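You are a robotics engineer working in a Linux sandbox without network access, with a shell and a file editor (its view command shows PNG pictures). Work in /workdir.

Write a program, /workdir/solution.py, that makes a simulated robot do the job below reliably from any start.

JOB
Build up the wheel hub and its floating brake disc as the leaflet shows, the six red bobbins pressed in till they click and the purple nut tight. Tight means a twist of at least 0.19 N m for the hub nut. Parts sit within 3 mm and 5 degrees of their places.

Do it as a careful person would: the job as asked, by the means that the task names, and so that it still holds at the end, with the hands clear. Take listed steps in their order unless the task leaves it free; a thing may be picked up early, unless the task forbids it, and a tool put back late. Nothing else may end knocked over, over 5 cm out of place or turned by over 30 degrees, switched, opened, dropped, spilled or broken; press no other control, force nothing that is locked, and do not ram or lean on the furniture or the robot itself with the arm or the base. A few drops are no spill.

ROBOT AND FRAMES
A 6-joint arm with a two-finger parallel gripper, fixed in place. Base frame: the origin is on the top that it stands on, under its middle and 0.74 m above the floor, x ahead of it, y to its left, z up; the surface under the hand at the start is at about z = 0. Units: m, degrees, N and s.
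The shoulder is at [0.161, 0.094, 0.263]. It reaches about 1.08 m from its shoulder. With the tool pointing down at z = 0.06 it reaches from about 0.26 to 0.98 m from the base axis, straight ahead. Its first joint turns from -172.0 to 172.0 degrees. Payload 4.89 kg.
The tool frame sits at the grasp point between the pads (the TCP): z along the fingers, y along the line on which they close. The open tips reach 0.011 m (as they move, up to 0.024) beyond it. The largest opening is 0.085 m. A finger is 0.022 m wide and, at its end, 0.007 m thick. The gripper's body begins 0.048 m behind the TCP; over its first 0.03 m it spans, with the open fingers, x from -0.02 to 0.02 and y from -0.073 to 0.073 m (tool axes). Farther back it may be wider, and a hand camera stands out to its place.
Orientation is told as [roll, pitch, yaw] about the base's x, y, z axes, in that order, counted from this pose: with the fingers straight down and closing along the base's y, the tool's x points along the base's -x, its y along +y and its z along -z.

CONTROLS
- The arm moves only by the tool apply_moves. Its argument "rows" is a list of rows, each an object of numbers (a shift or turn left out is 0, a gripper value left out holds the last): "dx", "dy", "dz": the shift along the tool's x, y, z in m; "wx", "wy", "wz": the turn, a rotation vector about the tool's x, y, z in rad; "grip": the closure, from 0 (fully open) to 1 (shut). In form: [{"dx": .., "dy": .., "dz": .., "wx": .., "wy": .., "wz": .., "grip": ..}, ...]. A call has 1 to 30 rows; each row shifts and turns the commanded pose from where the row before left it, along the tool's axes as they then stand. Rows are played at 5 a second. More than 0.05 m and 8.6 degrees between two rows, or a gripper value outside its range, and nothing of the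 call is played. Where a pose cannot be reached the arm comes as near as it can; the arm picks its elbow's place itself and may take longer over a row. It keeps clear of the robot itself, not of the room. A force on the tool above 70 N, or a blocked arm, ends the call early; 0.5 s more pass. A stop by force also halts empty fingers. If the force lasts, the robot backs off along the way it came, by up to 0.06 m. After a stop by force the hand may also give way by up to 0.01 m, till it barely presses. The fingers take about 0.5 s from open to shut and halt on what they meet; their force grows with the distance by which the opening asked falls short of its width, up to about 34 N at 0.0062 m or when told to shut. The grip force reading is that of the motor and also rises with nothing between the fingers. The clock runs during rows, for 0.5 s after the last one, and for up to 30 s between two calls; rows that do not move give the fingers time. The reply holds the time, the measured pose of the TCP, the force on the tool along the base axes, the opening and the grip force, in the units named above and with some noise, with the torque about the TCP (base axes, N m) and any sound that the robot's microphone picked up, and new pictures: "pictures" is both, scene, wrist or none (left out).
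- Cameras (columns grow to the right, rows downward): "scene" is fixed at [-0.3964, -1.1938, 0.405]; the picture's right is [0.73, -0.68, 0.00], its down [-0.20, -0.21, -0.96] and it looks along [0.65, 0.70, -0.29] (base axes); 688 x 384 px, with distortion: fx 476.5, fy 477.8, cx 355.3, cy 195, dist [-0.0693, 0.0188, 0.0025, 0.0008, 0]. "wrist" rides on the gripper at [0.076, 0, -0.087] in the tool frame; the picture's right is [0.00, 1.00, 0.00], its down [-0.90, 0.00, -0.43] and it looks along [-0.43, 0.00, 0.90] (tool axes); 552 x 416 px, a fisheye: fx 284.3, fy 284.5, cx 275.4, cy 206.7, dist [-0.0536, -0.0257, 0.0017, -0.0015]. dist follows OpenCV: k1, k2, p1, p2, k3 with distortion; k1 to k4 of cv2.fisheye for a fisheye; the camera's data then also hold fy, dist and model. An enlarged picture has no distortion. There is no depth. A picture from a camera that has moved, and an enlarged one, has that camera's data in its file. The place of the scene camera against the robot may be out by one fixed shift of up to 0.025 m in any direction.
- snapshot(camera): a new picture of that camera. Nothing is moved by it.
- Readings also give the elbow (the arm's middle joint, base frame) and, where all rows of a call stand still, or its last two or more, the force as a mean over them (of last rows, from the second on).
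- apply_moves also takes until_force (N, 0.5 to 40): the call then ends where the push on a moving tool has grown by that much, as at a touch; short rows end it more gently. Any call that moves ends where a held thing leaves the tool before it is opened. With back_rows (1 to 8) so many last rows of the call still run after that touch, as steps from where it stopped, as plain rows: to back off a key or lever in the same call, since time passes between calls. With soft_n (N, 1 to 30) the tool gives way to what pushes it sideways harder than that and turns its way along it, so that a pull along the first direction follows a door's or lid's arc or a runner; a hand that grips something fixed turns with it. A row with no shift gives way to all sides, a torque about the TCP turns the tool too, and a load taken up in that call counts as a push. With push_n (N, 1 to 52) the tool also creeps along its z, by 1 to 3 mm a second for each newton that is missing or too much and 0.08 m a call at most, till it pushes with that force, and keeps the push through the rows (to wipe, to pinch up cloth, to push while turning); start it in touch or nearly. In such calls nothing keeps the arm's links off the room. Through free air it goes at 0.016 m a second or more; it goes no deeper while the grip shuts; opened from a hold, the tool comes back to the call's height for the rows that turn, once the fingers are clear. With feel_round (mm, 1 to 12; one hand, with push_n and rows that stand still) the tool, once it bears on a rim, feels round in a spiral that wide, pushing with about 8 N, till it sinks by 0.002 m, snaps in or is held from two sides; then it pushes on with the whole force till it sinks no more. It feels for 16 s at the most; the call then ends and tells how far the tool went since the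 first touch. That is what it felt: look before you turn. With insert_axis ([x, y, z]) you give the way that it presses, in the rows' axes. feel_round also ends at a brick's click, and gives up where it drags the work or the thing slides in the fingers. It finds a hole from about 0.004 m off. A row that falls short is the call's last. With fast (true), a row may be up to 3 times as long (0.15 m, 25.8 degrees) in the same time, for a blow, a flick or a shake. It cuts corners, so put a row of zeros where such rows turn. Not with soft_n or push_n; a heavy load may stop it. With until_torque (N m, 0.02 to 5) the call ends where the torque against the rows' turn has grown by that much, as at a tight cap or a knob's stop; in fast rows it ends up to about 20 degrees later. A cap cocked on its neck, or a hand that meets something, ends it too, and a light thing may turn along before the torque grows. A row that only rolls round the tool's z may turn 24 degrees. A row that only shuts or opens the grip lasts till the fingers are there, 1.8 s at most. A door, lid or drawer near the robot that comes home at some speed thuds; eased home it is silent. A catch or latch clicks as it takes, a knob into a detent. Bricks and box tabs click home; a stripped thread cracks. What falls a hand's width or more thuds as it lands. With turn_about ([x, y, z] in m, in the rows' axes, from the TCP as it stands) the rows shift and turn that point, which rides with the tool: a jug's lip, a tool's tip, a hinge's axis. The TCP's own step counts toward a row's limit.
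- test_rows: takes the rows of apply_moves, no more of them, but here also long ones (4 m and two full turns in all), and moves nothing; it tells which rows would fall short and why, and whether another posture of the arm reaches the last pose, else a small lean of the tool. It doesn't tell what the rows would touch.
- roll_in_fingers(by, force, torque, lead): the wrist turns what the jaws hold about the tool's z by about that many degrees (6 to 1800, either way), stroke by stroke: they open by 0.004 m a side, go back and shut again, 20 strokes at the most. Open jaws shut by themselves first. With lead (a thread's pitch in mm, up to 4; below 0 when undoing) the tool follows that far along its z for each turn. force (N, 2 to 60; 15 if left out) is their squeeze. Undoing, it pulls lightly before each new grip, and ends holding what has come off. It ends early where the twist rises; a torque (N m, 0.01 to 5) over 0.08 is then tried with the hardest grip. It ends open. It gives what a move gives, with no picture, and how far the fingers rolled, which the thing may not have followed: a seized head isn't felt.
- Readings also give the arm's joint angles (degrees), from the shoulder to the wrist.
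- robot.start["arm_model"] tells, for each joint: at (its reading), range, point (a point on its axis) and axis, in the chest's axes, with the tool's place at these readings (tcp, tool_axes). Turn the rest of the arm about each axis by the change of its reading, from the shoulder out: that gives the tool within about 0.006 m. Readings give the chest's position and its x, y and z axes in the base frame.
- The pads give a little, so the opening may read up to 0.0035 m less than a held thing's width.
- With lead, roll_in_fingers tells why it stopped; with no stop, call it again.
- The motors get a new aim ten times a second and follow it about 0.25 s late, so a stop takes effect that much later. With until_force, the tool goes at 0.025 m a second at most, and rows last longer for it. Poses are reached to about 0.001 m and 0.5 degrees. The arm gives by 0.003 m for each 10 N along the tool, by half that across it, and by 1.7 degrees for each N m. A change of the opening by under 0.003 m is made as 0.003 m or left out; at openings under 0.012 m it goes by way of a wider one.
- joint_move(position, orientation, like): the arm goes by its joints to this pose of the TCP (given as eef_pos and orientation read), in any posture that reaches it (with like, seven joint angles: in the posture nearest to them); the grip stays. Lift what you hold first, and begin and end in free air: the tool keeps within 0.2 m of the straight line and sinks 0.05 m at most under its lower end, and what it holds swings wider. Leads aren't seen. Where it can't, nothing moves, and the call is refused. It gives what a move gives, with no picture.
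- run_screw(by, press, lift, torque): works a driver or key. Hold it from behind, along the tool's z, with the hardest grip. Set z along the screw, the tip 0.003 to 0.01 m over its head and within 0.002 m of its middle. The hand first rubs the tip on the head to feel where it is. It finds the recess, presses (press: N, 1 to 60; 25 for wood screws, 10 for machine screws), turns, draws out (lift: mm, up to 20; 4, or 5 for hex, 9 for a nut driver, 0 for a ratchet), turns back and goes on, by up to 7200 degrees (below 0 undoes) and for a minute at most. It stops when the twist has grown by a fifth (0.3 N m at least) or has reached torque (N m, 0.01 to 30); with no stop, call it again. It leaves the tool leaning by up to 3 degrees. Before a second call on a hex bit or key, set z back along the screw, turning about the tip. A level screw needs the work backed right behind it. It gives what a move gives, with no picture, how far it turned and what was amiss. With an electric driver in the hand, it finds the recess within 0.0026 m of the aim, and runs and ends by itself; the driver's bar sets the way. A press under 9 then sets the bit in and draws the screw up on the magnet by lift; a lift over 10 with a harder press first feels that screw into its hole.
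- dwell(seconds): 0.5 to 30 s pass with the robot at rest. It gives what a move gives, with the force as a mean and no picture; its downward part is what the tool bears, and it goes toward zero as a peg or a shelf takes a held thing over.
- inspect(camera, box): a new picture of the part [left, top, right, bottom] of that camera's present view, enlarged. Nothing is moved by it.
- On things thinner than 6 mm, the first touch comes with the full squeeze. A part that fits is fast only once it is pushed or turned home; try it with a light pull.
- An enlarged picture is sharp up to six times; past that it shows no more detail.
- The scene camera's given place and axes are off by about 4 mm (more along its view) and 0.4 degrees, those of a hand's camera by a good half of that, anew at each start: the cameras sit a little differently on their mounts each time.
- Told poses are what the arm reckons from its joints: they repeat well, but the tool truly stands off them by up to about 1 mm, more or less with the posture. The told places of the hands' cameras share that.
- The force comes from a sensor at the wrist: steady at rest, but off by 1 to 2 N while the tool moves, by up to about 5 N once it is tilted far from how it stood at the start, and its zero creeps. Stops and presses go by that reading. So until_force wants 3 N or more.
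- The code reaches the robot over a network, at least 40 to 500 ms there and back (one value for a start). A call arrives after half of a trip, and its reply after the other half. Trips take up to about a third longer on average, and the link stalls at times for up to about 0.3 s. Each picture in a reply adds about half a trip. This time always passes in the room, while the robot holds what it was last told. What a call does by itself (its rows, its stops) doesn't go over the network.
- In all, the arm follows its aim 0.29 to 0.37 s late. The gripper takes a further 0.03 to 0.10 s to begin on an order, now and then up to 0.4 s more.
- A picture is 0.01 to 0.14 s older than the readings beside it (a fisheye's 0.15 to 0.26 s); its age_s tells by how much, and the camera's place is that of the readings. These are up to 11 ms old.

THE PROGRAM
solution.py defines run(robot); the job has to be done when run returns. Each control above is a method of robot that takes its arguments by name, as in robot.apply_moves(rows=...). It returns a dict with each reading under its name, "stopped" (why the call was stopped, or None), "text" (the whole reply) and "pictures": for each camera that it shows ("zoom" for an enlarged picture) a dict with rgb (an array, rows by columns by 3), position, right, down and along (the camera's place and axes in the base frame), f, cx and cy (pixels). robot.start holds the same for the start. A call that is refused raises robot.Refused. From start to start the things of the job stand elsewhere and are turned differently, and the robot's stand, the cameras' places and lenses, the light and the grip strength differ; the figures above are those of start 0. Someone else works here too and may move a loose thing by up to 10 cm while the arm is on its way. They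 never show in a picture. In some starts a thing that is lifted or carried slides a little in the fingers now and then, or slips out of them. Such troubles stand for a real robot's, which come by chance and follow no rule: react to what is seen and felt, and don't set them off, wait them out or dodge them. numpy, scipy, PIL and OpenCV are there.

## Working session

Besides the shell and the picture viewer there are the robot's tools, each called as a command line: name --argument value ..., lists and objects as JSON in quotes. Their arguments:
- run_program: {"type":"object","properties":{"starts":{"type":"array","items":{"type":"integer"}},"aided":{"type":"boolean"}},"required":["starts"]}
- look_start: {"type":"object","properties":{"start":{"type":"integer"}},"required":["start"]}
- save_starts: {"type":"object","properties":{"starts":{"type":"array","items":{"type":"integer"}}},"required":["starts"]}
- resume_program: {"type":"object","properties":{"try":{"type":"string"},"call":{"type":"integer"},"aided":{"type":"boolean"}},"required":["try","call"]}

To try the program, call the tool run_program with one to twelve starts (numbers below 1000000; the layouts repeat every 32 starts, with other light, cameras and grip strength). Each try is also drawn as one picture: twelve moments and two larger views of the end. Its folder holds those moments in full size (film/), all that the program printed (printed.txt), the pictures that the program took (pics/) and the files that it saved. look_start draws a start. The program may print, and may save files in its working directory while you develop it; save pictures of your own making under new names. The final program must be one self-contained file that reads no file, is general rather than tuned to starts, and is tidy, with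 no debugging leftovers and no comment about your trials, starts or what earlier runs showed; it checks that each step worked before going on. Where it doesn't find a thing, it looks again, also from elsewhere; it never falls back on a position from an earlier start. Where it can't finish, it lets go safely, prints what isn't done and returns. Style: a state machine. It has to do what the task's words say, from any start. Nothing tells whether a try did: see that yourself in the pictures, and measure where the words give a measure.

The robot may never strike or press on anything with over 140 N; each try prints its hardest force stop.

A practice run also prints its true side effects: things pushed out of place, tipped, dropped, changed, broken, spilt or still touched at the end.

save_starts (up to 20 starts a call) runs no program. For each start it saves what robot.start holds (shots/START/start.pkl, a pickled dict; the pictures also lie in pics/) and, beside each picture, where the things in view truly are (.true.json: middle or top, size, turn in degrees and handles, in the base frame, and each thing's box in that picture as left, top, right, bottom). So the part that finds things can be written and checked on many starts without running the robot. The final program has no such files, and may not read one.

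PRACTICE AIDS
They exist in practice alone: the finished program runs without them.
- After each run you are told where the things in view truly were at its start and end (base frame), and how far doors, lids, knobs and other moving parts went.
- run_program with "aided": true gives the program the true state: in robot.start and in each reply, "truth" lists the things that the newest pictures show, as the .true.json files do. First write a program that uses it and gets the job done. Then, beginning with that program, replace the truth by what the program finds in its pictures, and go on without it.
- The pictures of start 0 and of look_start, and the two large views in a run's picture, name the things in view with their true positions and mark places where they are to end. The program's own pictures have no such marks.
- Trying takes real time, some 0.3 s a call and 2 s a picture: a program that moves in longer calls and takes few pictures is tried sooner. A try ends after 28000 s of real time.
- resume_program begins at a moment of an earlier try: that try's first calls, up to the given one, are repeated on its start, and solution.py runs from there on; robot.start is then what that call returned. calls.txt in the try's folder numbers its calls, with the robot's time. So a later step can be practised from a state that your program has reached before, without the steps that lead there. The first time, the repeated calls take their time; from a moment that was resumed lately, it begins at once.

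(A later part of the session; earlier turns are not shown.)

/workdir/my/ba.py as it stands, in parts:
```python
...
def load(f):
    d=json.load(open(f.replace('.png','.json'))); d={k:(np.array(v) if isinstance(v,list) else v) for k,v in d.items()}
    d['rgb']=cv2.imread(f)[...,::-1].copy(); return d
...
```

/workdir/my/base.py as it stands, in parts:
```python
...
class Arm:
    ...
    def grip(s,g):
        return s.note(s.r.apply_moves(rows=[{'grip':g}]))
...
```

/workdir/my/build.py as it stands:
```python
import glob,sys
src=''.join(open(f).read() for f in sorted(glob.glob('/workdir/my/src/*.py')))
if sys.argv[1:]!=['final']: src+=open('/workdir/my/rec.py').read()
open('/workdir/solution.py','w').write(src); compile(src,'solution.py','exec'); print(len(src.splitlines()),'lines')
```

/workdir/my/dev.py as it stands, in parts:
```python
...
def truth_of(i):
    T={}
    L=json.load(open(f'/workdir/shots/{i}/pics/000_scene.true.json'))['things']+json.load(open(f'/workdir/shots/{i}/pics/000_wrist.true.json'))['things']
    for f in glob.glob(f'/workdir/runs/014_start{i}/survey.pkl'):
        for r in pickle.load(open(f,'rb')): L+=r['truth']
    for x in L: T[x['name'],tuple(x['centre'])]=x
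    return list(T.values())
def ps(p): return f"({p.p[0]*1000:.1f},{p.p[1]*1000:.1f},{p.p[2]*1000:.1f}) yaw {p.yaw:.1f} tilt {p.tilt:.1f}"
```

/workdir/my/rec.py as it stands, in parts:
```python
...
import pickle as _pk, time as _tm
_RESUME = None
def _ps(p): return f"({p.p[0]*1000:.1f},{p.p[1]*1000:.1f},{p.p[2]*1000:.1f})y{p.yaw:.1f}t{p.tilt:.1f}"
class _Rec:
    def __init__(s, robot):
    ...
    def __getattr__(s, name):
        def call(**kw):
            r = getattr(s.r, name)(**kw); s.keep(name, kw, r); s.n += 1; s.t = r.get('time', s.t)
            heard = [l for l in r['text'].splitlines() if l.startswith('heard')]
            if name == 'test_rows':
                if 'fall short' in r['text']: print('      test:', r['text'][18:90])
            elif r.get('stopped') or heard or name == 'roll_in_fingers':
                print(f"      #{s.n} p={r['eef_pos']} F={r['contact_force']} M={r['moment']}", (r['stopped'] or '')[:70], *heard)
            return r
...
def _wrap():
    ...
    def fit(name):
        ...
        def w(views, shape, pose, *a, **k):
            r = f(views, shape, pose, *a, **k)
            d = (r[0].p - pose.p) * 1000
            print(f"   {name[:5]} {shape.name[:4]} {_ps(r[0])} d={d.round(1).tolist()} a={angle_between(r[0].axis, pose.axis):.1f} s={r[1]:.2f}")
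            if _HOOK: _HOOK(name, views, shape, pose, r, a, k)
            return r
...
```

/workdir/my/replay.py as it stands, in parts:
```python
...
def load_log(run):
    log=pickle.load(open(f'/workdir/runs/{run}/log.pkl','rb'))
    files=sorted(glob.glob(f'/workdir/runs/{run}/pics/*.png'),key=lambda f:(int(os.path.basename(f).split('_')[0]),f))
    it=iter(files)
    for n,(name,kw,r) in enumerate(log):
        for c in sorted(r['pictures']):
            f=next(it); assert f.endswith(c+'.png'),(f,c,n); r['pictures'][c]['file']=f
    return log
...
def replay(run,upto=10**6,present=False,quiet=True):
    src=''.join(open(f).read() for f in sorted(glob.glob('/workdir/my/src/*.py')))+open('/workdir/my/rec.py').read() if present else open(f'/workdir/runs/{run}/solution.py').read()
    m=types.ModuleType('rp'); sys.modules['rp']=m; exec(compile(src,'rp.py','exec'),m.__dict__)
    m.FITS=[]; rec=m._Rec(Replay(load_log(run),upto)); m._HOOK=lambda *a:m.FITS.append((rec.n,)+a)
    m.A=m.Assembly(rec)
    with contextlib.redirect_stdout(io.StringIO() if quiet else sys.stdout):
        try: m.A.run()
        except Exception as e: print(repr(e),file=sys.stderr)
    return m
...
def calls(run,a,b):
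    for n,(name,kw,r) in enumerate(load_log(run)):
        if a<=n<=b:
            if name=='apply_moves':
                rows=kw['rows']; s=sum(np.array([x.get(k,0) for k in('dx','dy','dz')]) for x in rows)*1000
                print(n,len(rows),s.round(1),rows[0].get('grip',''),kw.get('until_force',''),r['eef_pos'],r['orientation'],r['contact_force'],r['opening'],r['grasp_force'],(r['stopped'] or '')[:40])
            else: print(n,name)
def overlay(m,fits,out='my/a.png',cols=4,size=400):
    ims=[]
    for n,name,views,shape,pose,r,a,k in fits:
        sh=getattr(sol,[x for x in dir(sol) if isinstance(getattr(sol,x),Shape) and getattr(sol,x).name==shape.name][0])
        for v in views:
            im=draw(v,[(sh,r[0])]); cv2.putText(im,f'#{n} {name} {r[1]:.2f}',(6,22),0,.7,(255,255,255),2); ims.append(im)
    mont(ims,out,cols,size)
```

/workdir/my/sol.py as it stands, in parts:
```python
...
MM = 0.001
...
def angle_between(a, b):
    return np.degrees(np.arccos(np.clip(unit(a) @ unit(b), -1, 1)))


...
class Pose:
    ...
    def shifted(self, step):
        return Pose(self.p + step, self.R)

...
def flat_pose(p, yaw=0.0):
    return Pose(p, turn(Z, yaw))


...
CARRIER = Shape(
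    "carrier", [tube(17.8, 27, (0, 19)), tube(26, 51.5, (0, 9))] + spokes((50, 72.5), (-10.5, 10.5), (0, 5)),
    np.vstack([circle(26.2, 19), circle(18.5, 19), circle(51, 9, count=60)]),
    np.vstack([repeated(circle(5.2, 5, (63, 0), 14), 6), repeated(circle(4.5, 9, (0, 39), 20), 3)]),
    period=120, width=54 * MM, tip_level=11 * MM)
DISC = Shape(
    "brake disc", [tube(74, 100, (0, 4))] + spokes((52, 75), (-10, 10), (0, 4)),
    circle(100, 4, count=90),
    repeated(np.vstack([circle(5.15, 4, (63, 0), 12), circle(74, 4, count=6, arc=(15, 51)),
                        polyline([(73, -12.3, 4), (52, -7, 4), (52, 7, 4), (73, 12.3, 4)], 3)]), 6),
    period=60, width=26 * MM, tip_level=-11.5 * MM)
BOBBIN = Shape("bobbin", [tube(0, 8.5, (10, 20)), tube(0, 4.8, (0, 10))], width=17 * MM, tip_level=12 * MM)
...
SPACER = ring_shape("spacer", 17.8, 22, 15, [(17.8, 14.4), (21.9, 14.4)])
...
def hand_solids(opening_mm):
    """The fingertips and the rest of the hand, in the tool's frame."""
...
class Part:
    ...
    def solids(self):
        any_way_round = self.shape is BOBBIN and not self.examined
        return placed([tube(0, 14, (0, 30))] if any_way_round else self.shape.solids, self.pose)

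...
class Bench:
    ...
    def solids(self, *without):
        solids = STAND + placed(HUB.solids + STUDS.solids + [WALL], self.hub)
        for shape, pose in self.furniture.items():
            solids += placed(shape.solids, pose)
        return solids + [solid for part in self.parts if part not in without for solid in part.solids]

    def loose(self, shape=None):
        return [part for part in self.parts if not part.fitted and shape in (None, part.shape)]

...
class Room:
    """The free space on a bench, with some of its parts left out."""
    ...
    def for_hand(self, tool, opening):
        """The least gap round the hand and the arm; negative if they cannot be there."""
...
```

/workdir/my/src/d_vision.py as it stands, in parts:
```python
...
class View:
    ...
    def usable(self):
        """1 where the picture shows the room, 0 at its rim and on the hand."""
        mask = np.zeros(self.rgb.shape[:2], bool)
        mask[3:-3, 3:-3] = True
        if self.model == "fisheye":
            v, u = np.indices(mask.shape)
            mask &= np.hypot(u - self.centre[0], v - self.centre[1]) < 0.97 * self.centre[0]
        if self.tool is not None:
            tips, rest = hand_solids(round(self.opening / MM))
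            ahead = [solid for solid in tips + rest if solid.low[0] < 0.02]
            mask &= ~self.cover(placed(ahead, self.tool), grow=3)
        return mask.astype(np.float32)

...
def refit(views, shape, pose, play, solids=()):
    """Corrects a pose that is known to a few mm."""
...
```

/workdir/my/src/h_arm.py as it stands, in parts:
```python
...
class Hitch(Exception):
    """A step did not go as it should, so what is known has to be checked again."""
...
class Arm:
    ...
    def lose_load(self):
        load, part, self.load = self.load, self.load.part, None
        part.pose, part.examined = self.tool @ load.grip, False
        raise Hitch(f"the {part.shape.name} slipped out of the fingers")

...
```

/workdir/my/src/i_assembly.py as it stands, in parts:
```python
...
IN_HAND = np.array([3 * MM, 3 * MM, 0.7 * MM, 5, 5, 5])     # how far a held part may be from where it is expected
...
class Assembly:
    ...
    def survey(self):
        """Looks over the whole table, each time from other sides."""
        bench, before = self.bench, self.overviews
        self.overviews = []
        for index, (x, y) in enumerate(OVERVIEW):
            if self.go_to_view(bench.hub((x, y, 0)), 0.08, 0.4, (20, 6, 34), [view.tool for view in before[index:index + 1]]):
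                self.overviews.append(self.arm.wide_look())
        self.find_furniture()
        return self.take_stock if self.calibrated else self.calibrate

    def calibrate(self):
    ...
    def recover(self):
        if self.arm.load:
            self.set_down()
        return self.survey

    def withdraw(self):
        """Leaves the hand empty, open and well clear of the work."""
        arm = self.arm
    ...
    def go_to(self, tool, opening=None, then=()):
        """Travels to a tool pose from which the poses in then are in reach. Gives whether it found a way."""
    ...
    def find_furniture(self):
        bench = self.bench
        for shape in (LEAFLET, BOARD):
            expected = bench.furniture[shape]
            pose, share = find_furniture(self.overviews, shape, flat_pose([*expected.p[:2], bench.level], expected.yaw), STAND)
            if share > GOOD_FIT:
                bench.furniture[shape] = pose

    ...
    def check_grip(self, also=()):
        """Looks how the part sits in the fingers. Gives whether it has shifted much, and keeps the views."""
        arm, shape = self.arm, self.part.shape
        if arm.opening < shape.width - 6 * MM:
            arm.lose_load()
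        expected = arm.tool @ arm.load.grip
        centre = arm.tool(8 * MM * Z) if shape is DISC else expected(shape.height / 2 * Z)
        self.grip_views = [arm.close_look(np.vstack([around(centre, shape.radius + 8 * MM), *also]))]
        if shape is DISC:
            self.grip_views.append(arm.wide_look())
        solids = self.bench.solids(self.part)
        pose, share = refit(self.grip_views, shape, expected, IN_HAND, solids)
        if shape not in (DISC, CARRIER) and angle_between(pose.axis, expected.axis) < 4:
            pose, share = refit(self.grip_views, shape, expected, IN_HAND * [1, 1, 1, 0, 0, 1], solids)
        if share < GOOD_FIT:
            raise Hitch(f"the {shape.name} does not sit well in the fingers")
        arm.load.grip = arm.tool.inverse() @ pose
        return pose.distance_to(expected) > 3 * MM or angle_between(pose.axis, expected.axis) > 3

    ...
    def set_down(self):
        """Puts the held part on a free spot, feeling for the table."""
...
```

View /workdir/my/a.png

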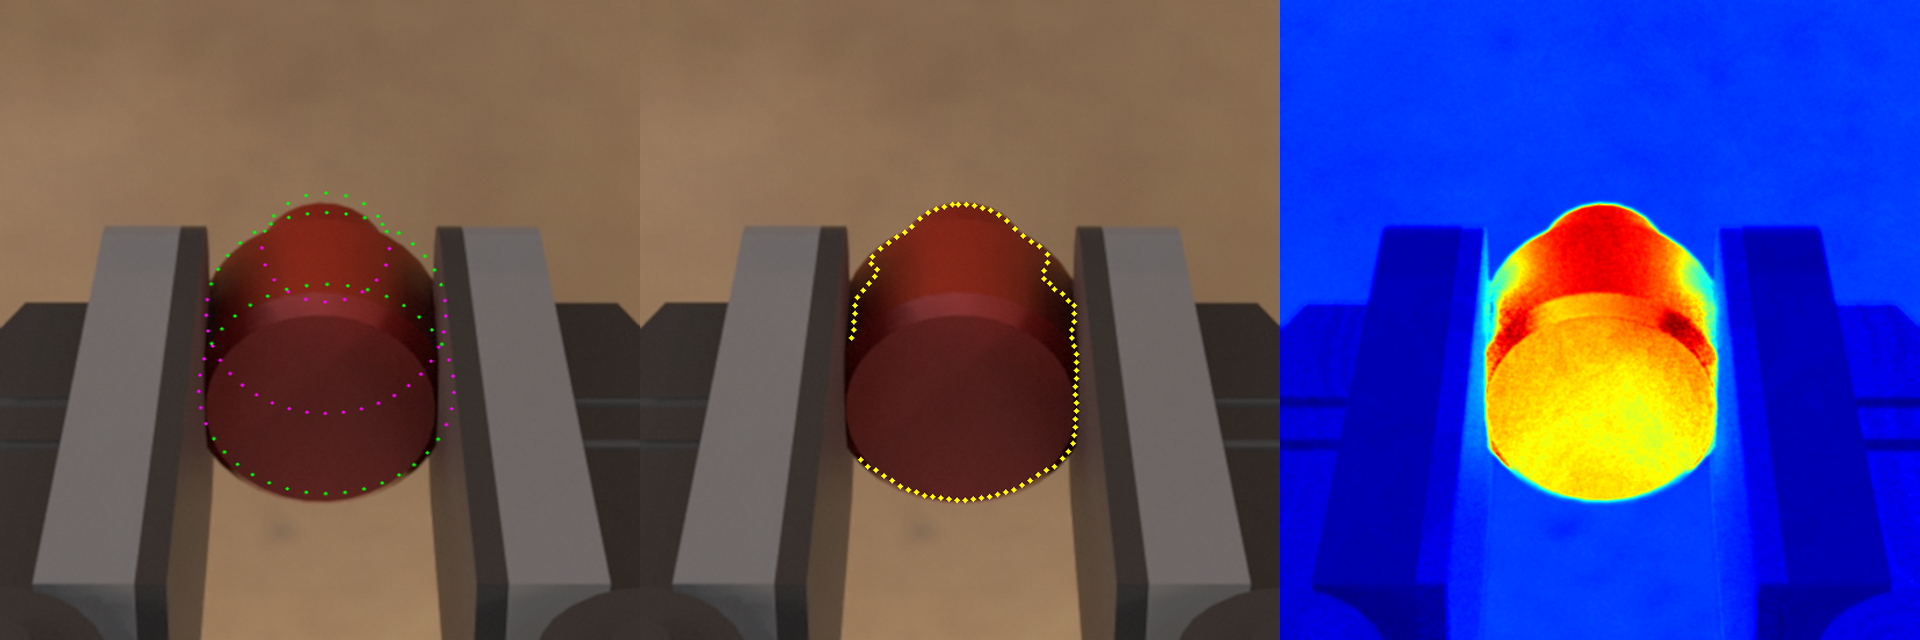

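```bash
cd /workdir && python3 - <<'E'
import re
def sub(f,a,b,c=1):
    p='my/src/'+f if not f.startswith('my/') else f
    s=open(p).read(); assert s.count(a)>=1,(f,a); open(p,'w').write(s.replace(a,b))
sub('d_vision.py','''        """1 where the picture shows the room, 0 at its rim and on the hand."""''','''        """1 where the picture shows the room; 0 at its rim, on the hand and in the shade of the pads."""''')
sub('d_vision.py','''            ahead = [solid for solid in tips + rest if solid.low[0] < 0.02]
''','''            shade = hand_solids(round(max(self.opening / MM - 5, 0)))[0]
            ahead = [solid for solid in tips + shade + rest if solid.low[0] < 0.02]
''')
sub('h_arm.py','''        part.pose, part.examined = self.tool @ load.grip, False
''','''        part.pose, part.examined = flat_pose(self.tool(load.grip.p) * [1, 1, 0]), False
''')
sub('i_assembly.py','''        solids = self.bench.solids(self.part)
        pose, share = refit(self.grip_views, shape, expected, IN_HAND, solids)
        if shape not in (DISC, CARRIER) and angle_between(pose.axis, expected.axis) < 4:
            pose, share = refit(self.grip_views, shape, expected, IN_HAND * [1, 1, 1, 0, 0, 1], solids)
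''','''        solids, play = self.bench.solids(self.part), IN_HAND * [1, 1, shape is not BOBBIN, 1, 1, 1]
        pose, share = refit(self.grip_views, shape, expected, play, solids)
        if shape not in (DISC, CARRIER) and angle_between(pose.axis, expected.axis) < 4:
            pose, share = refit(self.grip_views, shape, expected, play * [1, 1, 1, 0, 0, 1], solids)
''')
sub('i_assembly.py','''        self.find_furniture()
        return self.take_stock if self.calibrated else self.calibrate
''','''        if not self.overviews:
            raise Hitch("there is no way to look over the table")
        self.find_furniture()
        return self.take_stock if self.calibrated else self.calibrate
''')
sub('i_assembly.py','''            self.set_down()
        return self.survey
''','''            self.set_down()
        if self.arm.tool.p[2] < self.bench.level + 0.2:
            self.go_to(self.arm.aim.shifted(0.07 * Z), self.arm.opening)
        return self.survey
''')
sub('my/rec.py','''            print(f"   {name[:5]} {shape.name[:4]} {_ps(r[0])} d={d.round(1).tolist()} a={angle_between(r[0].axis, pose.axis):.1f} s={r[1]:.2f}")
''','''            e = ''
            mid = r[0](Z * shape.height / 2)
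            T = [t for t in _TRUTH if shape.name.split()[-1] in t['name'] and ('spacer' in t['name']) == (shape is SPACER) and math.dist(t['centre'], mid) < 0.03]
            if T:
                t = min(T, key=lambda t: math.dist(t['centre'], mid)); e = f" err={((mid - t['centre']) * 1000).round(1).tolist()}".replace(', ', ',')
            print(f"   {name[:3]} {shape.name[:4]} {_ps(r[0])} d={d.round(1).tolist()} a={angle_between(r[0].axis, pose.axis):.1f} s={r[1]:.2f}".replace(', ', ',') + e)
''')
sub('my/rec.py','''_RESUME = None
''','''_RESUME = None
_TRUTH = []
''')
sub('my/rec.py','''            heard = [l''','''            if r.get('truth') and r.get('pictures'): _TRUTH[:] = r['truth']
            heard = [l''')
sub('my/rec.py','''                if 'fall short' in r['text']: print('      test:', r['text'][18:90])
''','''                pass
''')
E
cat > my/t2.py <<'E'
from replay import *
m=replay('016_start1',upto=72,present=True,quiet=False)
print(truth_of(1)[:4])
E
python3 my/t2.py | tail -5; python3 my/build.py
```

```text
#68 147s carry bobbin
   ref bobb (384.0,-284.3,29.8)y0.0t3.8 d=[1.2,-0.2,0.0] a=3.8 s=0.91
   ref bobb (383.3,-284.7,29.8)y0.0t0.0 d=[0.6,-0.6,0.0] a=0.0 s=0.78
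#71 152s lower bobbin
[{'name': 'disc carrier', 'centre': [0.668, -0.133, 0.01], 'size': [0.145, 0.13, 0.019], 'yaw': 29.0, 'tilt': 0, 'foot_top_z': [0.0, 0.019]}, {'name': 'floating brake disc', 'centre': [0.341, 0.106, 0.024], 'size': [0.2, 0.197, 0.004], 'yaw': -45.0, 'tilt': 0, 'foot_top_z': [0.022, 0.026]}, {'name': 'toothed ring', 'centre': [0.708, -0.281, 0.005], 'size': [0.058, 0.058, 0.009], 'yaw': 121.0, 'tilt': 0, 'foot_top_z': [0.0, 0.009]}, {'name': 'wheel bearing', 'centre': [0.879, -0.328, 0.005], 'size': [0.055, 0.055, 0.01], 'yaw': -91.0, 'tilt': 0, 'foot_top_z': [0.0, 0.01]}]
1780 linesEnd('out of step at 72: apply_moves vs test_rows')
```

run_program --starts '[1]' --aided true

```text
start 1: the program ran to its end; ended at 1561 s after 758 calls; force stops 0; side effects: none; picture: runs/017_start1/film.png
truly, at the start (base frame, m): disc carrier middle [0.668, -0.133, 0.01], turned 29.0 degrees; floating brake disc middle [0.341, 0.106, 0.024], turned -45.0 degrees; toothed ring middle [0.708, -0.281, 0.005], turned 121.0 degrees; wheel bearing middle [0.879, -0.328, 0.005], turned -91.0 degrees; bearing spacer middle [0.893, -0.17, 0.008], turned -133.0 degrees; wheel bearing middle [0.781, -0.364, 0.005], turned -22.0 degrees; disc bobbin middle [0.422, -0.013, 0.01], turned -75.0 degrees; disc bobbin middle [0.533, -0.204, 0.01], turned -11.0 degrees; disc bobbin middle [0.456, -0.056, 0.018], turned -131.0 degrees; disc bobbin middle [0.572, -0.246, 0.01], turned 88.0 degrees; disc bobbin middle [0.501, -0.317, 0.01], turned 38.0 degrees; disc bobbin middle [0.762, -0.249, 0.01], turned -125.0 degrees; hub nut middle [0.665, -0.374, 0.006], turned -137.0 degrees; bobbin board middle [0.417, -0.163, 0.009], turned -45.0 degrees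; disc rest middle [0.341, 0.106, 0.011], turned -53.0 degrees
truly, at the end (base frame, m): disc carrier middle [0.523, -0.056, 0.046], turned 76.0 degrees; floating brake disc middle [0.524, -0.057, 0.043], turned 15.0 degrees; toothed ring middle [0.708, -0.281, 0.005], turned 121.0 degrees; wheel bearing middle [0.879, -0.328, 0.005], turned -91.0 degrees; bearing spacer middle [0.893, -0.17, 0.008], turned -133.0 degrees; wheel bearing middle [0.781, -0.364, 0.005], turned -22.0 degrees; disc bobbin middle [0.239, -0.291, 0.009], turned -43.0 degrees; disc bobbin middle [0.382, -0.283, 0.01], turned -131.0 degrees; disc bobbin middle [0.611, -0.222, 0.01], turned 140.0 degrees; disc bobbin middle [0.501, -0.317, 0.01], turned 38.0 degrees; disc bobbin middle [0.762, -0.249, 0.01], turned -125.0 degrees; hub nut middle [0.665, -0.374, 0.006], turned -137.0 degrees; bobbin board middle [0.417, -0.163, 0.009], turned -45.0 degrees; leaflet middle [0.706, 0.126, 0.133], turned -45.0 degrees; disc rest middle [0.341, 0.106, 0.011], turned -53.0 degrees
[0.3,-0.1,-0.7]
   sight [ 0.94 -0.14  0.  ]
      #707 p=[0.5068, -0.1164, 0.0743] F=[0.9, -0.2, -0.7] M=[0.01, 0.11, 0.03] stopped in row 5: the force on the tool changed by as much as was aske
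   left at (508.0,-117.5,38.3)y0.0t0.1 goal (507.2,-117.6,34.7)y0.0t0.0
#709 1448s examine bobbin
   rec bobb (509.2,-123.6,63.7)y-181.3t156.3 d=[1.2,-6.1,25.4] a=156.3 s=0.67 err=[1.2,-1.7,7.6]
#716 1460s approach bobbin
   park lean 4 yaw -255 open 31 cost 12
   ref bobb (509.1,-123.1,63.7)y-149.0t156.3 d=[-0.1,0.5,0.0] a=0.0 s=0.64 err=[1.1,-1.2,7.6]
#731 1494s carry bobbin
   ref bobb (609.5,-225.7,51.6)y-149.8t164.6 d=[0.7,0.4,0.7] a=8.4 s=0.64 err=[0.7,-3.1,7.9]
   ref bobb (608.4,-226.0,50.4)y-145.3t164.1 d=[-0.6,-0.3,-0.0] a=6.4 s=0.69 err=[1.7,-3.3,7.8]
   ref bobb (608.9,-226.3,50.5)y-193.8t163.9 d=[0.1,-0.3,-0.0] a=1.0 s=0.72 err=[1.4,-3.5,7.9]
   ref bobb (609.2,-226.2,50.5)y-193.8t164.1 d=[0.4,-0.3,0.0] a=0.0 s=0.71 err=[1.5,-3.5,7.9]
#740 1507s lower bobbin
      #748 p=[0.608, -0.2263, 0.036] F=[-0.3, -1.3, 0.7] M=[0.15, -0.13, 0.0] stopped in row 9: the force on the tool changed by as much as was aske
      #750 p=[0.608, -0.2263, 0.036] F=[-0.5, -1.0, 0.8] M=[0.12, -0.15, -0.01] stopped in row 4: the force on the tool changed by as much as was aske
      #752 p=[0.6081, -0.2263, 0.036] F=[-0.4, -1.2, 0.6] M=[0.15, -0.14, 0.0] stopped in row 4: the force on the tool changed by as much as was aske
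      #754 p=[0.6081, -0.2264, 0.036] F=[-0.3, -1.0, 0.7] M=[0.13, -0.12, -0.02] stopped in row 4: the force on the tool changed by as much as was aske
      #756 p=[0.6081, -0.2264, 0.036] F=[-0.6, -1.2, 0.5] M=[0.15, -0.15, -0.01] stopped in row 6: the force on the tool changed by as much as was aske
   left at (609.9,-226.1,28.6)y-145.0t164.1 goal (609.1,-226.1,21.3)y-145.3t164.1
#758 1560s examine bobbin
Hitch in examine: the bobbin is not where it was seen
#758 1560s recover bobbin
#758 1560s survey bobbin
Hitch in survey: there is no way to look over the table
#758 1560s recover bobbin
#758 1560s survey bobbin
Hitch in survey: there is no way to look over the table
#758 1560s recover bobbin
#758 1560s survey bobbin
Hitch in survey: there is no way to look over the table
#758 1560s recover bobbin
#758 1560s survey bobbin
Hitch in survey: there is no way to look over the table
#758 1560s withdraw bobbin
Not finished: there is no way to look over the table. Not fitted: bobbin, bobbin, bobbin, bobbin, bobbin, toothed ring, bearing, spacer, bearing, nut.
```

```bash
cd /workdir && cut -c1-170 runs/017_start1/printed.txt | head -150
```

```text
#0 0s seek_hub 
#4 6s survey 
#32 45s calibrate 
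   hub (523.7,-56.7,-0.3)y45.2t0.0 mount [-0.  -0.3  1.7] [-0.02 -0.1  -0.32]
#48 91s take_stock 
   carr[668,-132,0] brak[341,107,22] bobb[762,-247,0] bobb[534,-203,0] bobb[422,-11,0] bobb[572,-245,0] bobb[502,-317,0] bobb[456,-55,0] toot[708,-280,0] bear[879,-325,0]
   leaflet (161.2,0.3,0.0)y-0.3t0.0 bobbin board (-148.8,1.4,0.0)y0.1t0.0 disc rest (-13.1,245.5,0.0)y82.4t0.0
#48 91s examine bobbin
   rec bobb (456.5,-56.0,7.5)y0.0t0.0 d=[0.7,-1.4,7.8] a=0.0 s=0.81 err=[0.5,-0.0,-0.5]
#56 120s approach bobbin
   park lean 0 yaw 0 open 31 cost 6
   ref bobb (456.3,-56.2,7.5)y0.0t0.0 d=[-0.2,-0.2,0.0] a=0.0 s=0.91 err=[0.3,-0.2,-0.5]
#71 152s carry bobbin
   ref bobb (384.5,-284.7,28.6)y0.0t4.4 d=[0.9,-1.2,0.0] a=4.4 s=0.89 err=[0.7,0.1,-0.4]
   ref bobb (383.1,-283.8,29.0)y0.0t0.4 d=[-0.0,-0.1,0.0] a=0.4 s=0.87 err=[0.1,0.1,0.0]
   ref bobb (383.1,-283.9,29.0)y-0.0t0.1 d=[-0.1,-0.2,0.0] a=0.0 s=0.87 err=[0.1,0.1,0.0]
#77 161s lower bobbin
      #80 p=[0.386, -0.2825, 0.0356] F=[-0.7, 0.1, 0.3] M=[-0.06, -0.09, 0.03] stopped in row 9: the force on the tool changed by as much as was aske
   left at (383.1,-283.5,-0.2)y-0.0t0.1 goal (383.0,-283.4,-0.3)y0.0t0.0
#82 173s examine bobbin
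   rec bobb (421.7,-10.7,12.7)y0.0t0.0 d=[0.0,0.0,13.0] a=0.0 s=0.00
   rec bobb (421.7,-10.7,12.7)y0.0t0.0 d=[0.0,0.0,13.0] a=0.0 s=0.00
Hitch in examine: the bobbin is not where it was seen
#97 215s recover bobbin
#99 218s survey bobbin
#118 254s take_stock bobbin
   carr[668,-133,0] brak[340,106,22] bobb[762,-251,0] bobb[572,-247,0] bobb[534,-205,0] bobb[372,-25,0] bobb[384,-285,0] bobb[502,-319,0] toot[707,-281,0] bear[781,-364,0
   leaflet (164.1,-0.7,0.0)y0.3t0.0 bobbin board (-150.0,0.9,0.0)y-0.2t0.0 disc rest (-13.1,245.5,0.0)y82.4t0.0
#118 254s examine carrier
   rec carr (668.6,-133.2,0.0)y29.2t0.1 d=[1.1,-0.2,0.3] a=0.1 s=0.68 err=[0.6,-0.2,-0.5]
#124 274s approach carrier
   fit lean 0 yaw 59 open 68 cost 0
   ref carr (668.5,-133.5,0.0)y29.2t0.1 d=[-0.1,-0.4,0.0] a=0.0 s=0.76 err=[0.5,-0.5,-0.5]
#139 302s carry carrier
   ref carr (524.7,-57.0,120.5)y75.2t0.4 d=[0.9,-0.4,0.2] a=0.2 s=0.74 err=[0.7,-1.0,-0.0]
#143 311s lower carrier
      #153 p=[0.5229, -0.0562, 0.0737] F=[0.2, -0.1, -2.6] M=[-0.06, -0.03, -0.01] stopped in row 6: the force on the tool changed by as much as was aske
      #156 p=[0.523, -0.0564, 0.068] F=[-0.4, -0.4, -2.6] M=[-0.11, -0.06, 0.02] stopped in row 9: the force on the tool changed by as much as was aske
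   left at (523.9,-57.1,36.6)y75.2t0.4 goal (523.7,-56.7,35.7)y75.2t0.0
#158 343s examine carrier
   rec carr (523.7,-56.4,35.5)y75.0t0.4 d=[-0.2,0.7,-1.1] a=0.6 s=0.66 err=[0.6,-0.5,-1.0]
#165 353s examine brake disc
   rec brak (341.1,106.3,21.9)y15.5t0.2 d=[0.9,-0.0,0.2] a=0.2 s=0.99 err=[0.1,0.3,-0.1]
#172 374s approach brake disc
   fit lean 0 yaw -45 open 40 cost 0
   ref brak (340.8,106.0,21.9)y15.4t0.2 d=[-0.3,-0.3,0.0] a=0.0 s=0.78 err=[-0.2,0.0,-0.1]
#187 405s carry brake disc
   ref brak (523.0,-56.8,121.9)y74.5t1.1 d=[0.2,-1.1,0.6] a=1.0 s=0.87 err=[-0.0,-0.7,-0.1]
#192 415s lower brake disc
   ref brak (523.0,-56.7,51.9)y75.5t0.3 d=[-0.2,0.1,0.3] a=0.2 s=0.89 err=[-0.0,-0.7,-0.1]
   sight [ 0.08 -0.77  0.  ]
      #210 p=[0.5004, 0.0275, 0.0552] F=[0.4, -0.1, -4.4] M=[0.41, 0.09, 0.03] stopped in row 6: the force on the tool changed by as much as was aske
   left at (522.7,-57.2,44.3)y74.8t0.6 goal (523.7,-56.7,40.7)y75.0t0.0
#212 454s examine brake disc
   rec brak (523.6,-56.8,41.0)y74.9t0.3 d=[0.9,0.3,-3.3] a=0.8 s=0.96 err=[0.6,0.2,0.0]
#219 465s examine bobbin
   rec bobb (534.0,-204.2,-0.5)y0.0t0.0 d=[0.3,0.4,-0.2] a=0.0 s=0.71 err=[1.0,-0.2,-0.5]
#225 476s approach bobbin
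   fit lean 0 yaw 60 open 31 cost 0
   ref bobb (533.8,-204.5,-0.5)y0.0t0.0 d=[-0.3,-0.3,0.0] a=0.0 s=0.78 err=[0.8,-0.5,-0.5]
#240 507s carry bobbin
   ref bobb (509.0,-117.0,63.9)y0.0t4.1 d=[1.1,0.3,0.0] a=4.1 s=0.86 err=[0.8,-0.7,-0.1]
   ref bobb (508.0,-117.5,64.7)y0.0t0.6 d=[-0.0,0.0,0.0] a=0.7 s=0.85 err=[1.0,-0.7,-0.3]
   ref bobb (508.1,-117.7,64.7)y-0.0t0.5 d=[0.1,-0.1,0.0] a=0.0 s=0.84 err=[1.0,-0.7,-0.3]
#246 515s lower bobbin
   ref bobb (507.3,-117.4,51.7)y0.0t0.4 d=[-0.0,0.4,-0.0] a=0.1 s=0.86 err=[1.2,-0.4,-0.3]
   ref bobb (507.3,-117.4,51.7)y-0.0t0.5 d=[-0.0,0.4,0.0] a=0.0 s=0.86 err=[1.2,-0.4,-0.3]
   sight [-0.16 -0.21  0.  ]
      #260 p=[0.5066, -0.1157, 0.0742] F=[0.5, -1.2, -0.9] M=[0.03, 0.05, 0.02] stopped in row 5: the force on the tool changed by as much as was aske
   left at (507.4,-117.8,37.8)y-0.0t0.5 goal (507.2,-117.6,34.7)y0.0t0.0
#262 545s examine bobbin
   rec bobb (504.2,-113.3,63.8)y-182.1t157.3 d=[-3.2,4.5,26.0] a=157.6 s=0.66 err=[-0.8,1.4,7.6]
#271 561s approach bobbin
   park lean 7 yaw -74 open 31 cost 15
   ref bobb (504.4,-113.2,63.8)y-115.1t157.3 d=[0.2,0.0,0.0] a=0.0 s=0.58 err=[-0.6,1.5,7.6]
#286 594s carry bobbin
   ref bobb (653.8,-184.1,53.2)y-116.2t165.6 d=[1.8,0.1,0.7] a=11.3 s=0.64 err=[-1.9,1.4,7.5]
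   ref bobb (651.7,-184.4,51.9)y-163.7t166.1 d=[-0.1,-0.1,0.0] a=0.9 s=0.67 err=[-2.0,1.2,8.2]
   ref bobb (651.7,-184.4,51.9)y-163.7t165.6 d=[-0.2,-0.1,-0.0] a=0.0 s=0.67 err=[-2.0,1.2,8.2]
#292 603s lower bobbin
      #297 p=[0.6518, -0.184, 0.0366] F=[0.6, -0.7, -0.1] M=[0.05, 0.08, 0.0] stopped in row 10: the force on the tool changed by as much as was ask
      #300 p=[0.6518, -0.1841, 0.0366] F=[0.6, -1.0, 0.0] M=[0.07, 0.03, 0.01] stopped in row 4: the force on the tool changed by as much as was aske
   left at (651.5,-183.4,27.9)y-116.4t165.7 goal (651.4,-183.5,21.2)y-116.2t165.6
#302 627s examine bobbin
   rec bobb (359.0,-27.9,8.4)y10.4t88.1 d=[-12.8,-3.3,8.7] a=88.1 s=0.78 err=[0.7,-0.6,-0.2]
#316 663s approach bobbin
   park lean 28 yaw -166 open 31 cost 8
   ref bobb (359.3,-28.0,8.4)y13.1t88.1 d=[0.3,-0.0,-0.0] a=0.0 s=0.78 err=[1.0,-0.6,-0.2]
#336 713s carry bobbin
   ref bobb (284.6,-291.1,30.9)y0.4t26.8 d=[0.9,6.8,1.6] a=27.0 s=0.56 err=[0.3,2.4,1.8]
      #344 p=[0.272, -0.312, 0.0618] F=[-4.1, -2.0, 1.1] M=[0.11, -0.35, -0.15] stopped in row 7: the held thing left the tool; the commanded pose is 
Hitch in carry: the bobbin slipped out of the fingers
#344 730s recover bobbin
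#346 733s survey bobbin
#381 778s take_stock bobbin
   bobb[502,-317,0] bobb[384,-285,0] bobb[572,-247,0] bobb[762,-249,0] bobb[650,-187,0] bobb[238,-295,0] toot[709,-282,0] bear[880,-327,0] bear[781,-365,0] spac[896,-166,
   leaflet (162.5,-0.1,0.0)y0.0t0.0 bobbin board (-150.7,0.7,0.0)y-0.0t0.0 disc rest (-13.1,245.5,0.0)y82.4t0.0
#381 778s examine bobbin
   rec bobb (651.9,-187.0,-0.8)y0.0t0.0 d=[2.1,-0.4,-0.5] a=0.0 s=0.75 err=[0.9,-0.0,-0.8]
#387 798s approach bobbin
   fit lean 0 yaw -30 open 31 cost 0
   ref bobb (652.0,-187.0,-0.8)y0.0t0.0 d=[0.2,0.1,0.0] a=0.0 s=0.78 err=[1.0,0.0,-0.8]
#399 821s carry bobbin
   ref bobb (567.7,-102.7,65.3)y-0.0t9.5 d=[-0.3,-0.8,0.2] a=9.5 s=0.34 err=[-0.3,-3.4,-0.8]
Hitch in carry: the bobbin does not sit well in the fingers
#402 826s recover bobbin
#410 845s survey bobbin
#431 889s take_stock bobbin
   bobb[236,-295,0] bobb[382,-285,0] bobb[764,-249,0] bobb[694,-85,0] bobb[572,-247,0] bobb[502,-319,0] toot[708,-280,0] bear[878,-327,0] bear[782,-363,0] spac[893,-170,0
   leaflet (165.0,-0.8,0.0)y0.1t0.0 bobbin board (-150.0,1.1,0.0)y-0.1t0.0 disc rest (-13.1,245.5,0.0)y82.4t0.0
#431 889s examine bobbin
   rec bobb (694.0,-84.4,-0.5)y0.0t0.0 d=[0.3,0.2,-0.2] a=0.0 s=0.71 err=[0.0,-0.4,-0.5]
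#437 908s approach bobbin
   fit lean 0 yaw 30 open 31 cost 0
   ref bobb (693.9,-84.6,-0.5)y0.0t0.0 d=[-0.1,-0.1,0.0] a=0.0 s=0.76 err=[-0.1,-0.6,-0.5]
#452 937s carry bobbin
   ref bobb (586.8,-41.5,66.1)y-0.3t8.6 d=[0.9,-0.3,0.2] a=8.5 s=0.55 err=[1.8,-1.7,-0.0]
Hitch in carry: there is no way to put the bobbin down
#455 942s recover bobbin
#463 962s survey bobbin
#490 1008s take_stock bobbin
   bobb[502,-317,0] bobb[572,-247,0] bobb[694,-143,0] bobb[384,-283,0] bobb[238,-295,0] bobb[764,-249,0] toot[708,-282,0] bear[880,-327,0] bear[781,-364,0] spac[895,-166,
   leaflet (162.3,0.1,0.0)y-0.1t0.0 bobbin board (-149.6,1.0,0.0)y0.2t0.0 disc rest (-13.1,245.5,0.0)y82.4t0.0
#490 1008s examine bobbin
   rec bobb (693.6,-142.0,-0.4)y0.0t0.0 d=[-0.1,0.7,-0.1] a=0.0 s=0.76 err=[0.6,0.0,-0.4]
#496 1027s approach bobbin
   fit lean 0 yaw -255 open 31 cost 0
   ref bobb (693.8,-141.9,-0.4)y0.0t0.0 d=[0.2,0.1,0.0] a=0.0 s=0.77 err=[0.8,0.1,-0.4]
#510 1054s carry bobbin
   ref bobb (569.1,-101.0,66.0)y-0.1t4.8 d=[0.1,0.4,0.1] a=4.8 s=0.85 err=[0.5,-0.7,-0.0]
   ref bobb (569.0,-101.9,66.0)y0.0t0.4 d=[0.1,0.1,0.0] a=0.3 s=0.89 err=[0.0,0.1,0.0]
   ref bobb (569.0,-101.9,66.0)y0.0t0.1 d=[0.1,0.1,0.0] a=0.0 s=0.89 err=[0.0,0.1,0.0]
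#516 1062s lower bobbin
   ref bobb (567.3,-101.3,52.5)y0.0t0.1 d=[0.1,0.0,-0.0] a=0.2 s=0.91 err=[0.3,-0.3,-0.5]
   ref bobb (567.3,-101.3,52.5)y0.0t0.1 d=[0.0,-0.0,0.0] a=0.0 s=0.91 err=[0.3,-0.3,-0.5]
   sight [0.99 0.26 0.  ]
      #533 p=[0.5669, -0.0989, 0.0745] F=[0.3, -0.2, 0.7] M=[0.02, 0.07, 0.02] stopped in row 4: the force on the tool changed by as much as was aske
   left at (568.6,-101.1,38.7)y0.0t0.1 goal (568.1,-101.5,34.9)y0.0t0.0
#535 1096s examine bobbin
   rec bobb (568.7,-100.8,36.1)y0.0t0.0 d=[0.1,0.2,-2.7] a=0.1 s=0.66 err=[0.7,0.2,-0.9]
#542 1108s press bobbin
      #550 p=[0.5691, -0.1012, 0.0802] F=[0.6, -1.2, 0.9] M=[0.15, 0.06, 0.02] stopped in row 14: the force on the tool changed by as much as was ask
      #554 p=[0.5693, -0.1011, 0.0782] F=[-7.6, 2.3, 32.4] M=[0.28, 0.34, 0.01]  heard: snap
#555 1137s examine bobbin
   rec bobb (572.5,-246.4,-0.8)y0.0t0.0 d=[0.8,0.2,-0.5] a=0.0 s=0.74 err=[0.5,-0.4,-0.8]
#562 1149s approach bobbin
   fit lean 0 yaw -75 open 31 cost 0
   ref bobb (572.7,-246.7,-0.8)y0.0t0.0 d=[0.2,-0.3,0.0] a=0.0 s=0.81 err=[0.7,-0.7,-0.8]
#577 1177s carry bobbin
   ref bobb (507.1,-117.1,64.1)y0.0t5.8 d=[0.0,-0.6,0.1] a=5.8 s=0.53 err=[0.2,-0.1,-0.9]
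```

View /workdir/runs/017_start1/film.png

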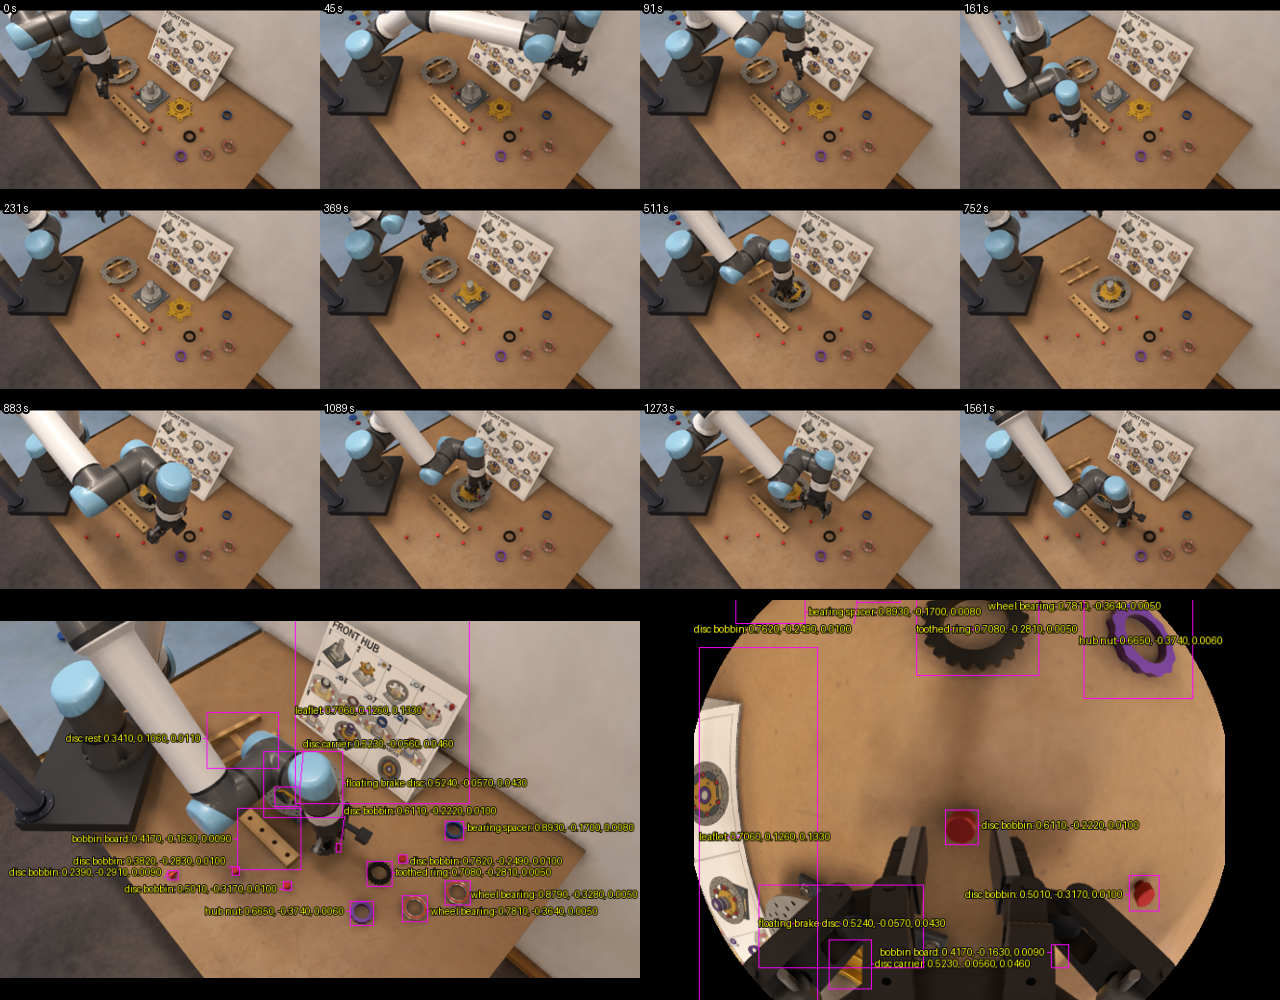

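```bash
cd /workdir && cat > my/t2.py <<'E'
from replay import *
m=replay('017_start1')
F=[f for f in m.FITS]
pick=lambda a,b:[f for f in F if a<=f[0]<=b][:1]
sel=pick(241,246)+pick(263,271)+pick(305,316)+pick(317,330)+pick(337,344)+pick(400,402)+pick(453,455)+pick(536,542)+pick(578,582)
overlay(m,sel,cols=4,size=420)
log=load_log('017_start1')
for f in sel:
    n=f[0]; P=f[5][0]
    T=[t for t in log[n][2].get('truth',[]) if 'bobbin' in t['name'] and math.dist(t['centre'],P(0.01*Z))<0.03]
    print(n,[(t['centre'],t['tilt']) for t in T])
calls('017_start1',317,344)
calls('017_start1',246,262)
A=m.A; r=m.Room(A.bench,None); print(r.for_hand(A.arm.aim,A.arm.opening),ps(A.arm.aim),[ps(p.pose) for p in A.bench.loose(m.BOBBIN)])
E
python3 my/t2.py
```

```text
243 [([0.508, -0.117, 0.074], 0)]
271 [([0.507, -0.118, 0.047], 0)]
316 [([0.368, -0.025, 0.009], 90)]
325 [([0.368, -0.025, 0.009], 90)]
342 [([0.284, -0.298, 0.038], 3)]
402 [([0.568, -0.101, 0.076], 0)]
455 [([0.586, -0.041, 0.076], 0)]
542 [([0.568, -0.101, 0.047], 0)]
580 [([0.507, -0.116, 0.075], 0)]
317 test_rows
318 1 [0 0 0] 0.6375000000000001  [0.3753, -0.0395, 0.0732] [-0.3, -16.9, 105.0] [-1.0, -1.1, -1.0] 0.0305 0.1 
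319 5 [-23.    0.  -77.6]   [0.3751, -0.0392, 0.1543] [-0.3, -16.9, 105.0] [-0.6, -0.9, -1.0] 0.0305 0.0 
320 30 [-61.5 -55.6  22.4]   [0.4835, -0.0378, 0.1547] [0.5, -22.0, -27.9] [-0.3, -0.3, 0.5] 0.0305 0.0 
321 4 [-2.1  1.3  0.8]   [0.486, -0.0375, 0.1547] [0.2, -22.2, -30.9] [-0.2, -0.4, 0.7] 0.0305 0.0 
322 30 [ 11.8 -67.7  -4.1]   [0.4022, -0.0186, 0.154] [-0.2, -27.2, -158.8] [2.3, 0.5, -1.7] 0.0305 0.1 
323 6 [-3.8 -2.6  2. ]   [0.397, -0.0184, 0.1547] [-0.3, -27.6, -166.2] [2.2, -0.1, -1.2] 0.0305 0.0 
324 7 [42.   0.  78.9]   [0.3982, -0.0179, 0.0651] [-0.3, -27.6, -166.1] [1.4, -0.4, -1.6] 0.0305 0.1 
325 inspect
326 3 [-0.1  0.7 -1.1]   [0.3982, -0.0178, 0.0661] [-0.3, -27.6, -166.1] [1.2, -0.5, -2.0] 0.0305 0.1 
327 3 [ 0.4  0.8 -0.2]   [0.3993, -0.0189, 0.0659] [-0.3, -27.6, -166.1] [1.6, -0.4, -1.6] 0.0305 0.0 
328 3 [-0.4 -0.5  0. ]   [0.3993, -0.0189, 0.0659] [-0.3, -27.6, -166.1] [1.5, -0.3, -1.4] 0.0305 0.0 
329 3 [-0.4 -0.5  0. ]   [0.398, -0.018, 0.0661] [-0.3, -27.6, -166.1] [2.1, -0.7, -1.3] 0.0305 0.1 
330 13 [ 0.6  0.7 39.7]  5 [0.3814, -0.023, 0.0309] [-0.3, -27.6, -166.1] [1.9, -0.5, -2.1] 0.0305 0.0 
331 3 [-0.6 -0.3  0.5]   [0.3805, -0.0227, 0.0309] [-0.3, -27.6, -166.1] [2.0, -0.3, -2.2] 0.0305 0.1 
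332 3 [0.1 0.2 0.1]   [0.3804, -0.0227, 0.0309] [-0.3, -27.6, -166.1] [2.3, -0.4, -2.0] 0.0305 0.1 
333 3 [0.2 0.2 0.1]   [0.3805, -0.0227, 0.0309] [-0.3, -27.6, -166.1] [2.2, -0.7, -2.2] 0.0305 0.1 
334 3 [0.1 0.2 0.1]   [0.3811, -0.0237, 0.0302] [-0.3, -27.6, -166.1] [2.0, -0.7, -1.2] 0.0305 0.0 
335 1 [0 0 0] 1.0  [0.3811, -0.0237, 0.0303] [-0.3, -27.6, -166.1] [2.4, -0.5, -0.9] 0.0168 42.7 
336 9 [-15.1  -0.5 -30. ]   [0.3808, -0.0226, 0.0639] [-0.3, -27.6, -166.1] [1.7, -0.4, -1.8] 0.0168 42.3 
337 test_rows
338 5 [-30.1  -0.3 -57.5]   [0.3812, -0.023, 0.1284] [-0.3, -27.6, -166.1] [1.2, -0.6, -2.2] 0.0168 43.0 
339 27 [-212.6  181.9  -64. ]   [0.2713, -0.3143, 0.1201] [0.2, 60.9, -126.4] [-4.6, -1.4, 0.9] 0.0168 42.8 
340 8 [-60.9  -0.2  34.5]   [0.2719, -0.3143, 0.0502] [0.2, 60.9, -126.4] [-4.5, -1.9, 1.0] 0.0168 42.8 
341 4 [ 1.8  1.  -1.7]   [0.2719, -0.3154, 0.0522] [0.8, 60.4, -125.2] [-4.5, -1.9, 0.7] 0.0168 42.8 
342 inspect
343 test_rows
344 16 [10.1 -4.  -0. ]   [0.272, -0.312, 0.0618] [12.0, 47.6, -116.1] [-4.1, -2.0, 1.1] 0.0 30.7 stopped in row 7: the held thing left th
246 inspect
247 3 [0.4 0.8 0. ]   [0.5066, -0.1152, 0.101] [-1.6, 3.5, 59.8] [1.3, -0.7, -0.3] 0.0168 43.3 
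248 7 [-0.8  0.3 12.9]  7 [0.5065, -0.1153, 0.0881] [-1.6, 3.5, 59.8] [0.1, -0.9, 0.5] 0.0168 43.2 
249 inspect
250 3 [0.5 0.  0.1]   [0.5066, -0.1153, 0.0882] [-1.6, 3.5, 59.8] [0.2, -0.7, 0.3] 0.0168 43.1 
251 3 [0.6 0.1 0.2]   [0.5056, -0.1159, 0.0873] [-1.6, 3.5, 59.8] [0.5, -0.8, 0.4] 0.0168 42.6 
252 3 [-0.4 -0.5 -0.8]   [0.5067, -0.1158, 0.0884] [-1.6, 3.5, 59.8] [0.4, -0.7, 0.3] 0.0168 42.8 
253 3 [0.2 0.4 0.3]   [0.5059, -0.1158, 0.088] [-1.6, 3.5, 59.8] [0.4, -0.8, 0.2] 0.0168 43.0 
254 6 [-0.5  0.2  8.4]  7 [0.5059, -0.1158, 0.08] [-1.6, 3.5, 59.8] [0.9, 0.0, 0.1] 0.0168 42.8 
255 3 [-0.2 -0.3  0.4]   [0.5059, -0.1158, 0.08] [-1.6, 3.5, 59.8] [0.9, 0.1, 0.2] 0.0168 43.0 
256 3 [-0.2 -0.3  0.4]   [0.5068, -0.1157, 0.079] [-1.5, 3.5, 59.8] [0.4, 0.6, 1.2] 0.0168 43.0 
257 3 [ 0.4  0.4 -0.6]   [0.506, -0.1158, 0.0791] [-1.6, 3.4, 59.8] [1.6, 0.0, 0.6] 0.0168 42.9 
258 3 [-0.  -0.2 -0.5]   [0.5062, -0.1158, 0.0801] [-1.6, 3.5, 59.8] [0.6, -0.5, -0.1] 0.0168 43.0 
259 5 [-0.4  0.1  6. ]  7 [0.5064, -0.1159, 0.0751] [-1.5, 3.4, 59.8] [0.8, 1.4, 4.8] 0.0168 42.9 
260 11 [-0.3  0.3  5.5]  5 [0.5066, -0.1157, 0.0742] [-1.6, 3.5, 59.8] [0.5, -1.2, -0.9] 0.0168 42.9 stopped in row 5: the force on the tool 
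261 1 [0 0 0] 0.6375000000000001  [0.5066, -0.1157, 0.0744] [-1.6, 3.5, 59.8] [0.4, -0.4, -0.7] 0.0311 0.1 
262 5 [  1.7  -0.5 -26.8]   [0.5067, -0.1166, 0.1011] [-1.6, 3.5, 59.8] [0.7, -0.2, -1.2] 0.0311 0.0 
-1.0 (608.1,-226.4,58.8) yaw -208.9 tilt 169.8 ['(501.7,-316.7,-0.3) yaw 0.0 tilt 0.0', '(383.7,-282.7,-0.3) yaw 0.0 tilt 0.0', '(609.9,-226.1,28.6) yaw -145.0 tilt 164.1', '(761.7,-248.7,-0.3) yaw 0.0 tilt 0.0', '(237.7,-294.7,-0.3) yaw 0.0 tilt 0.0']
```

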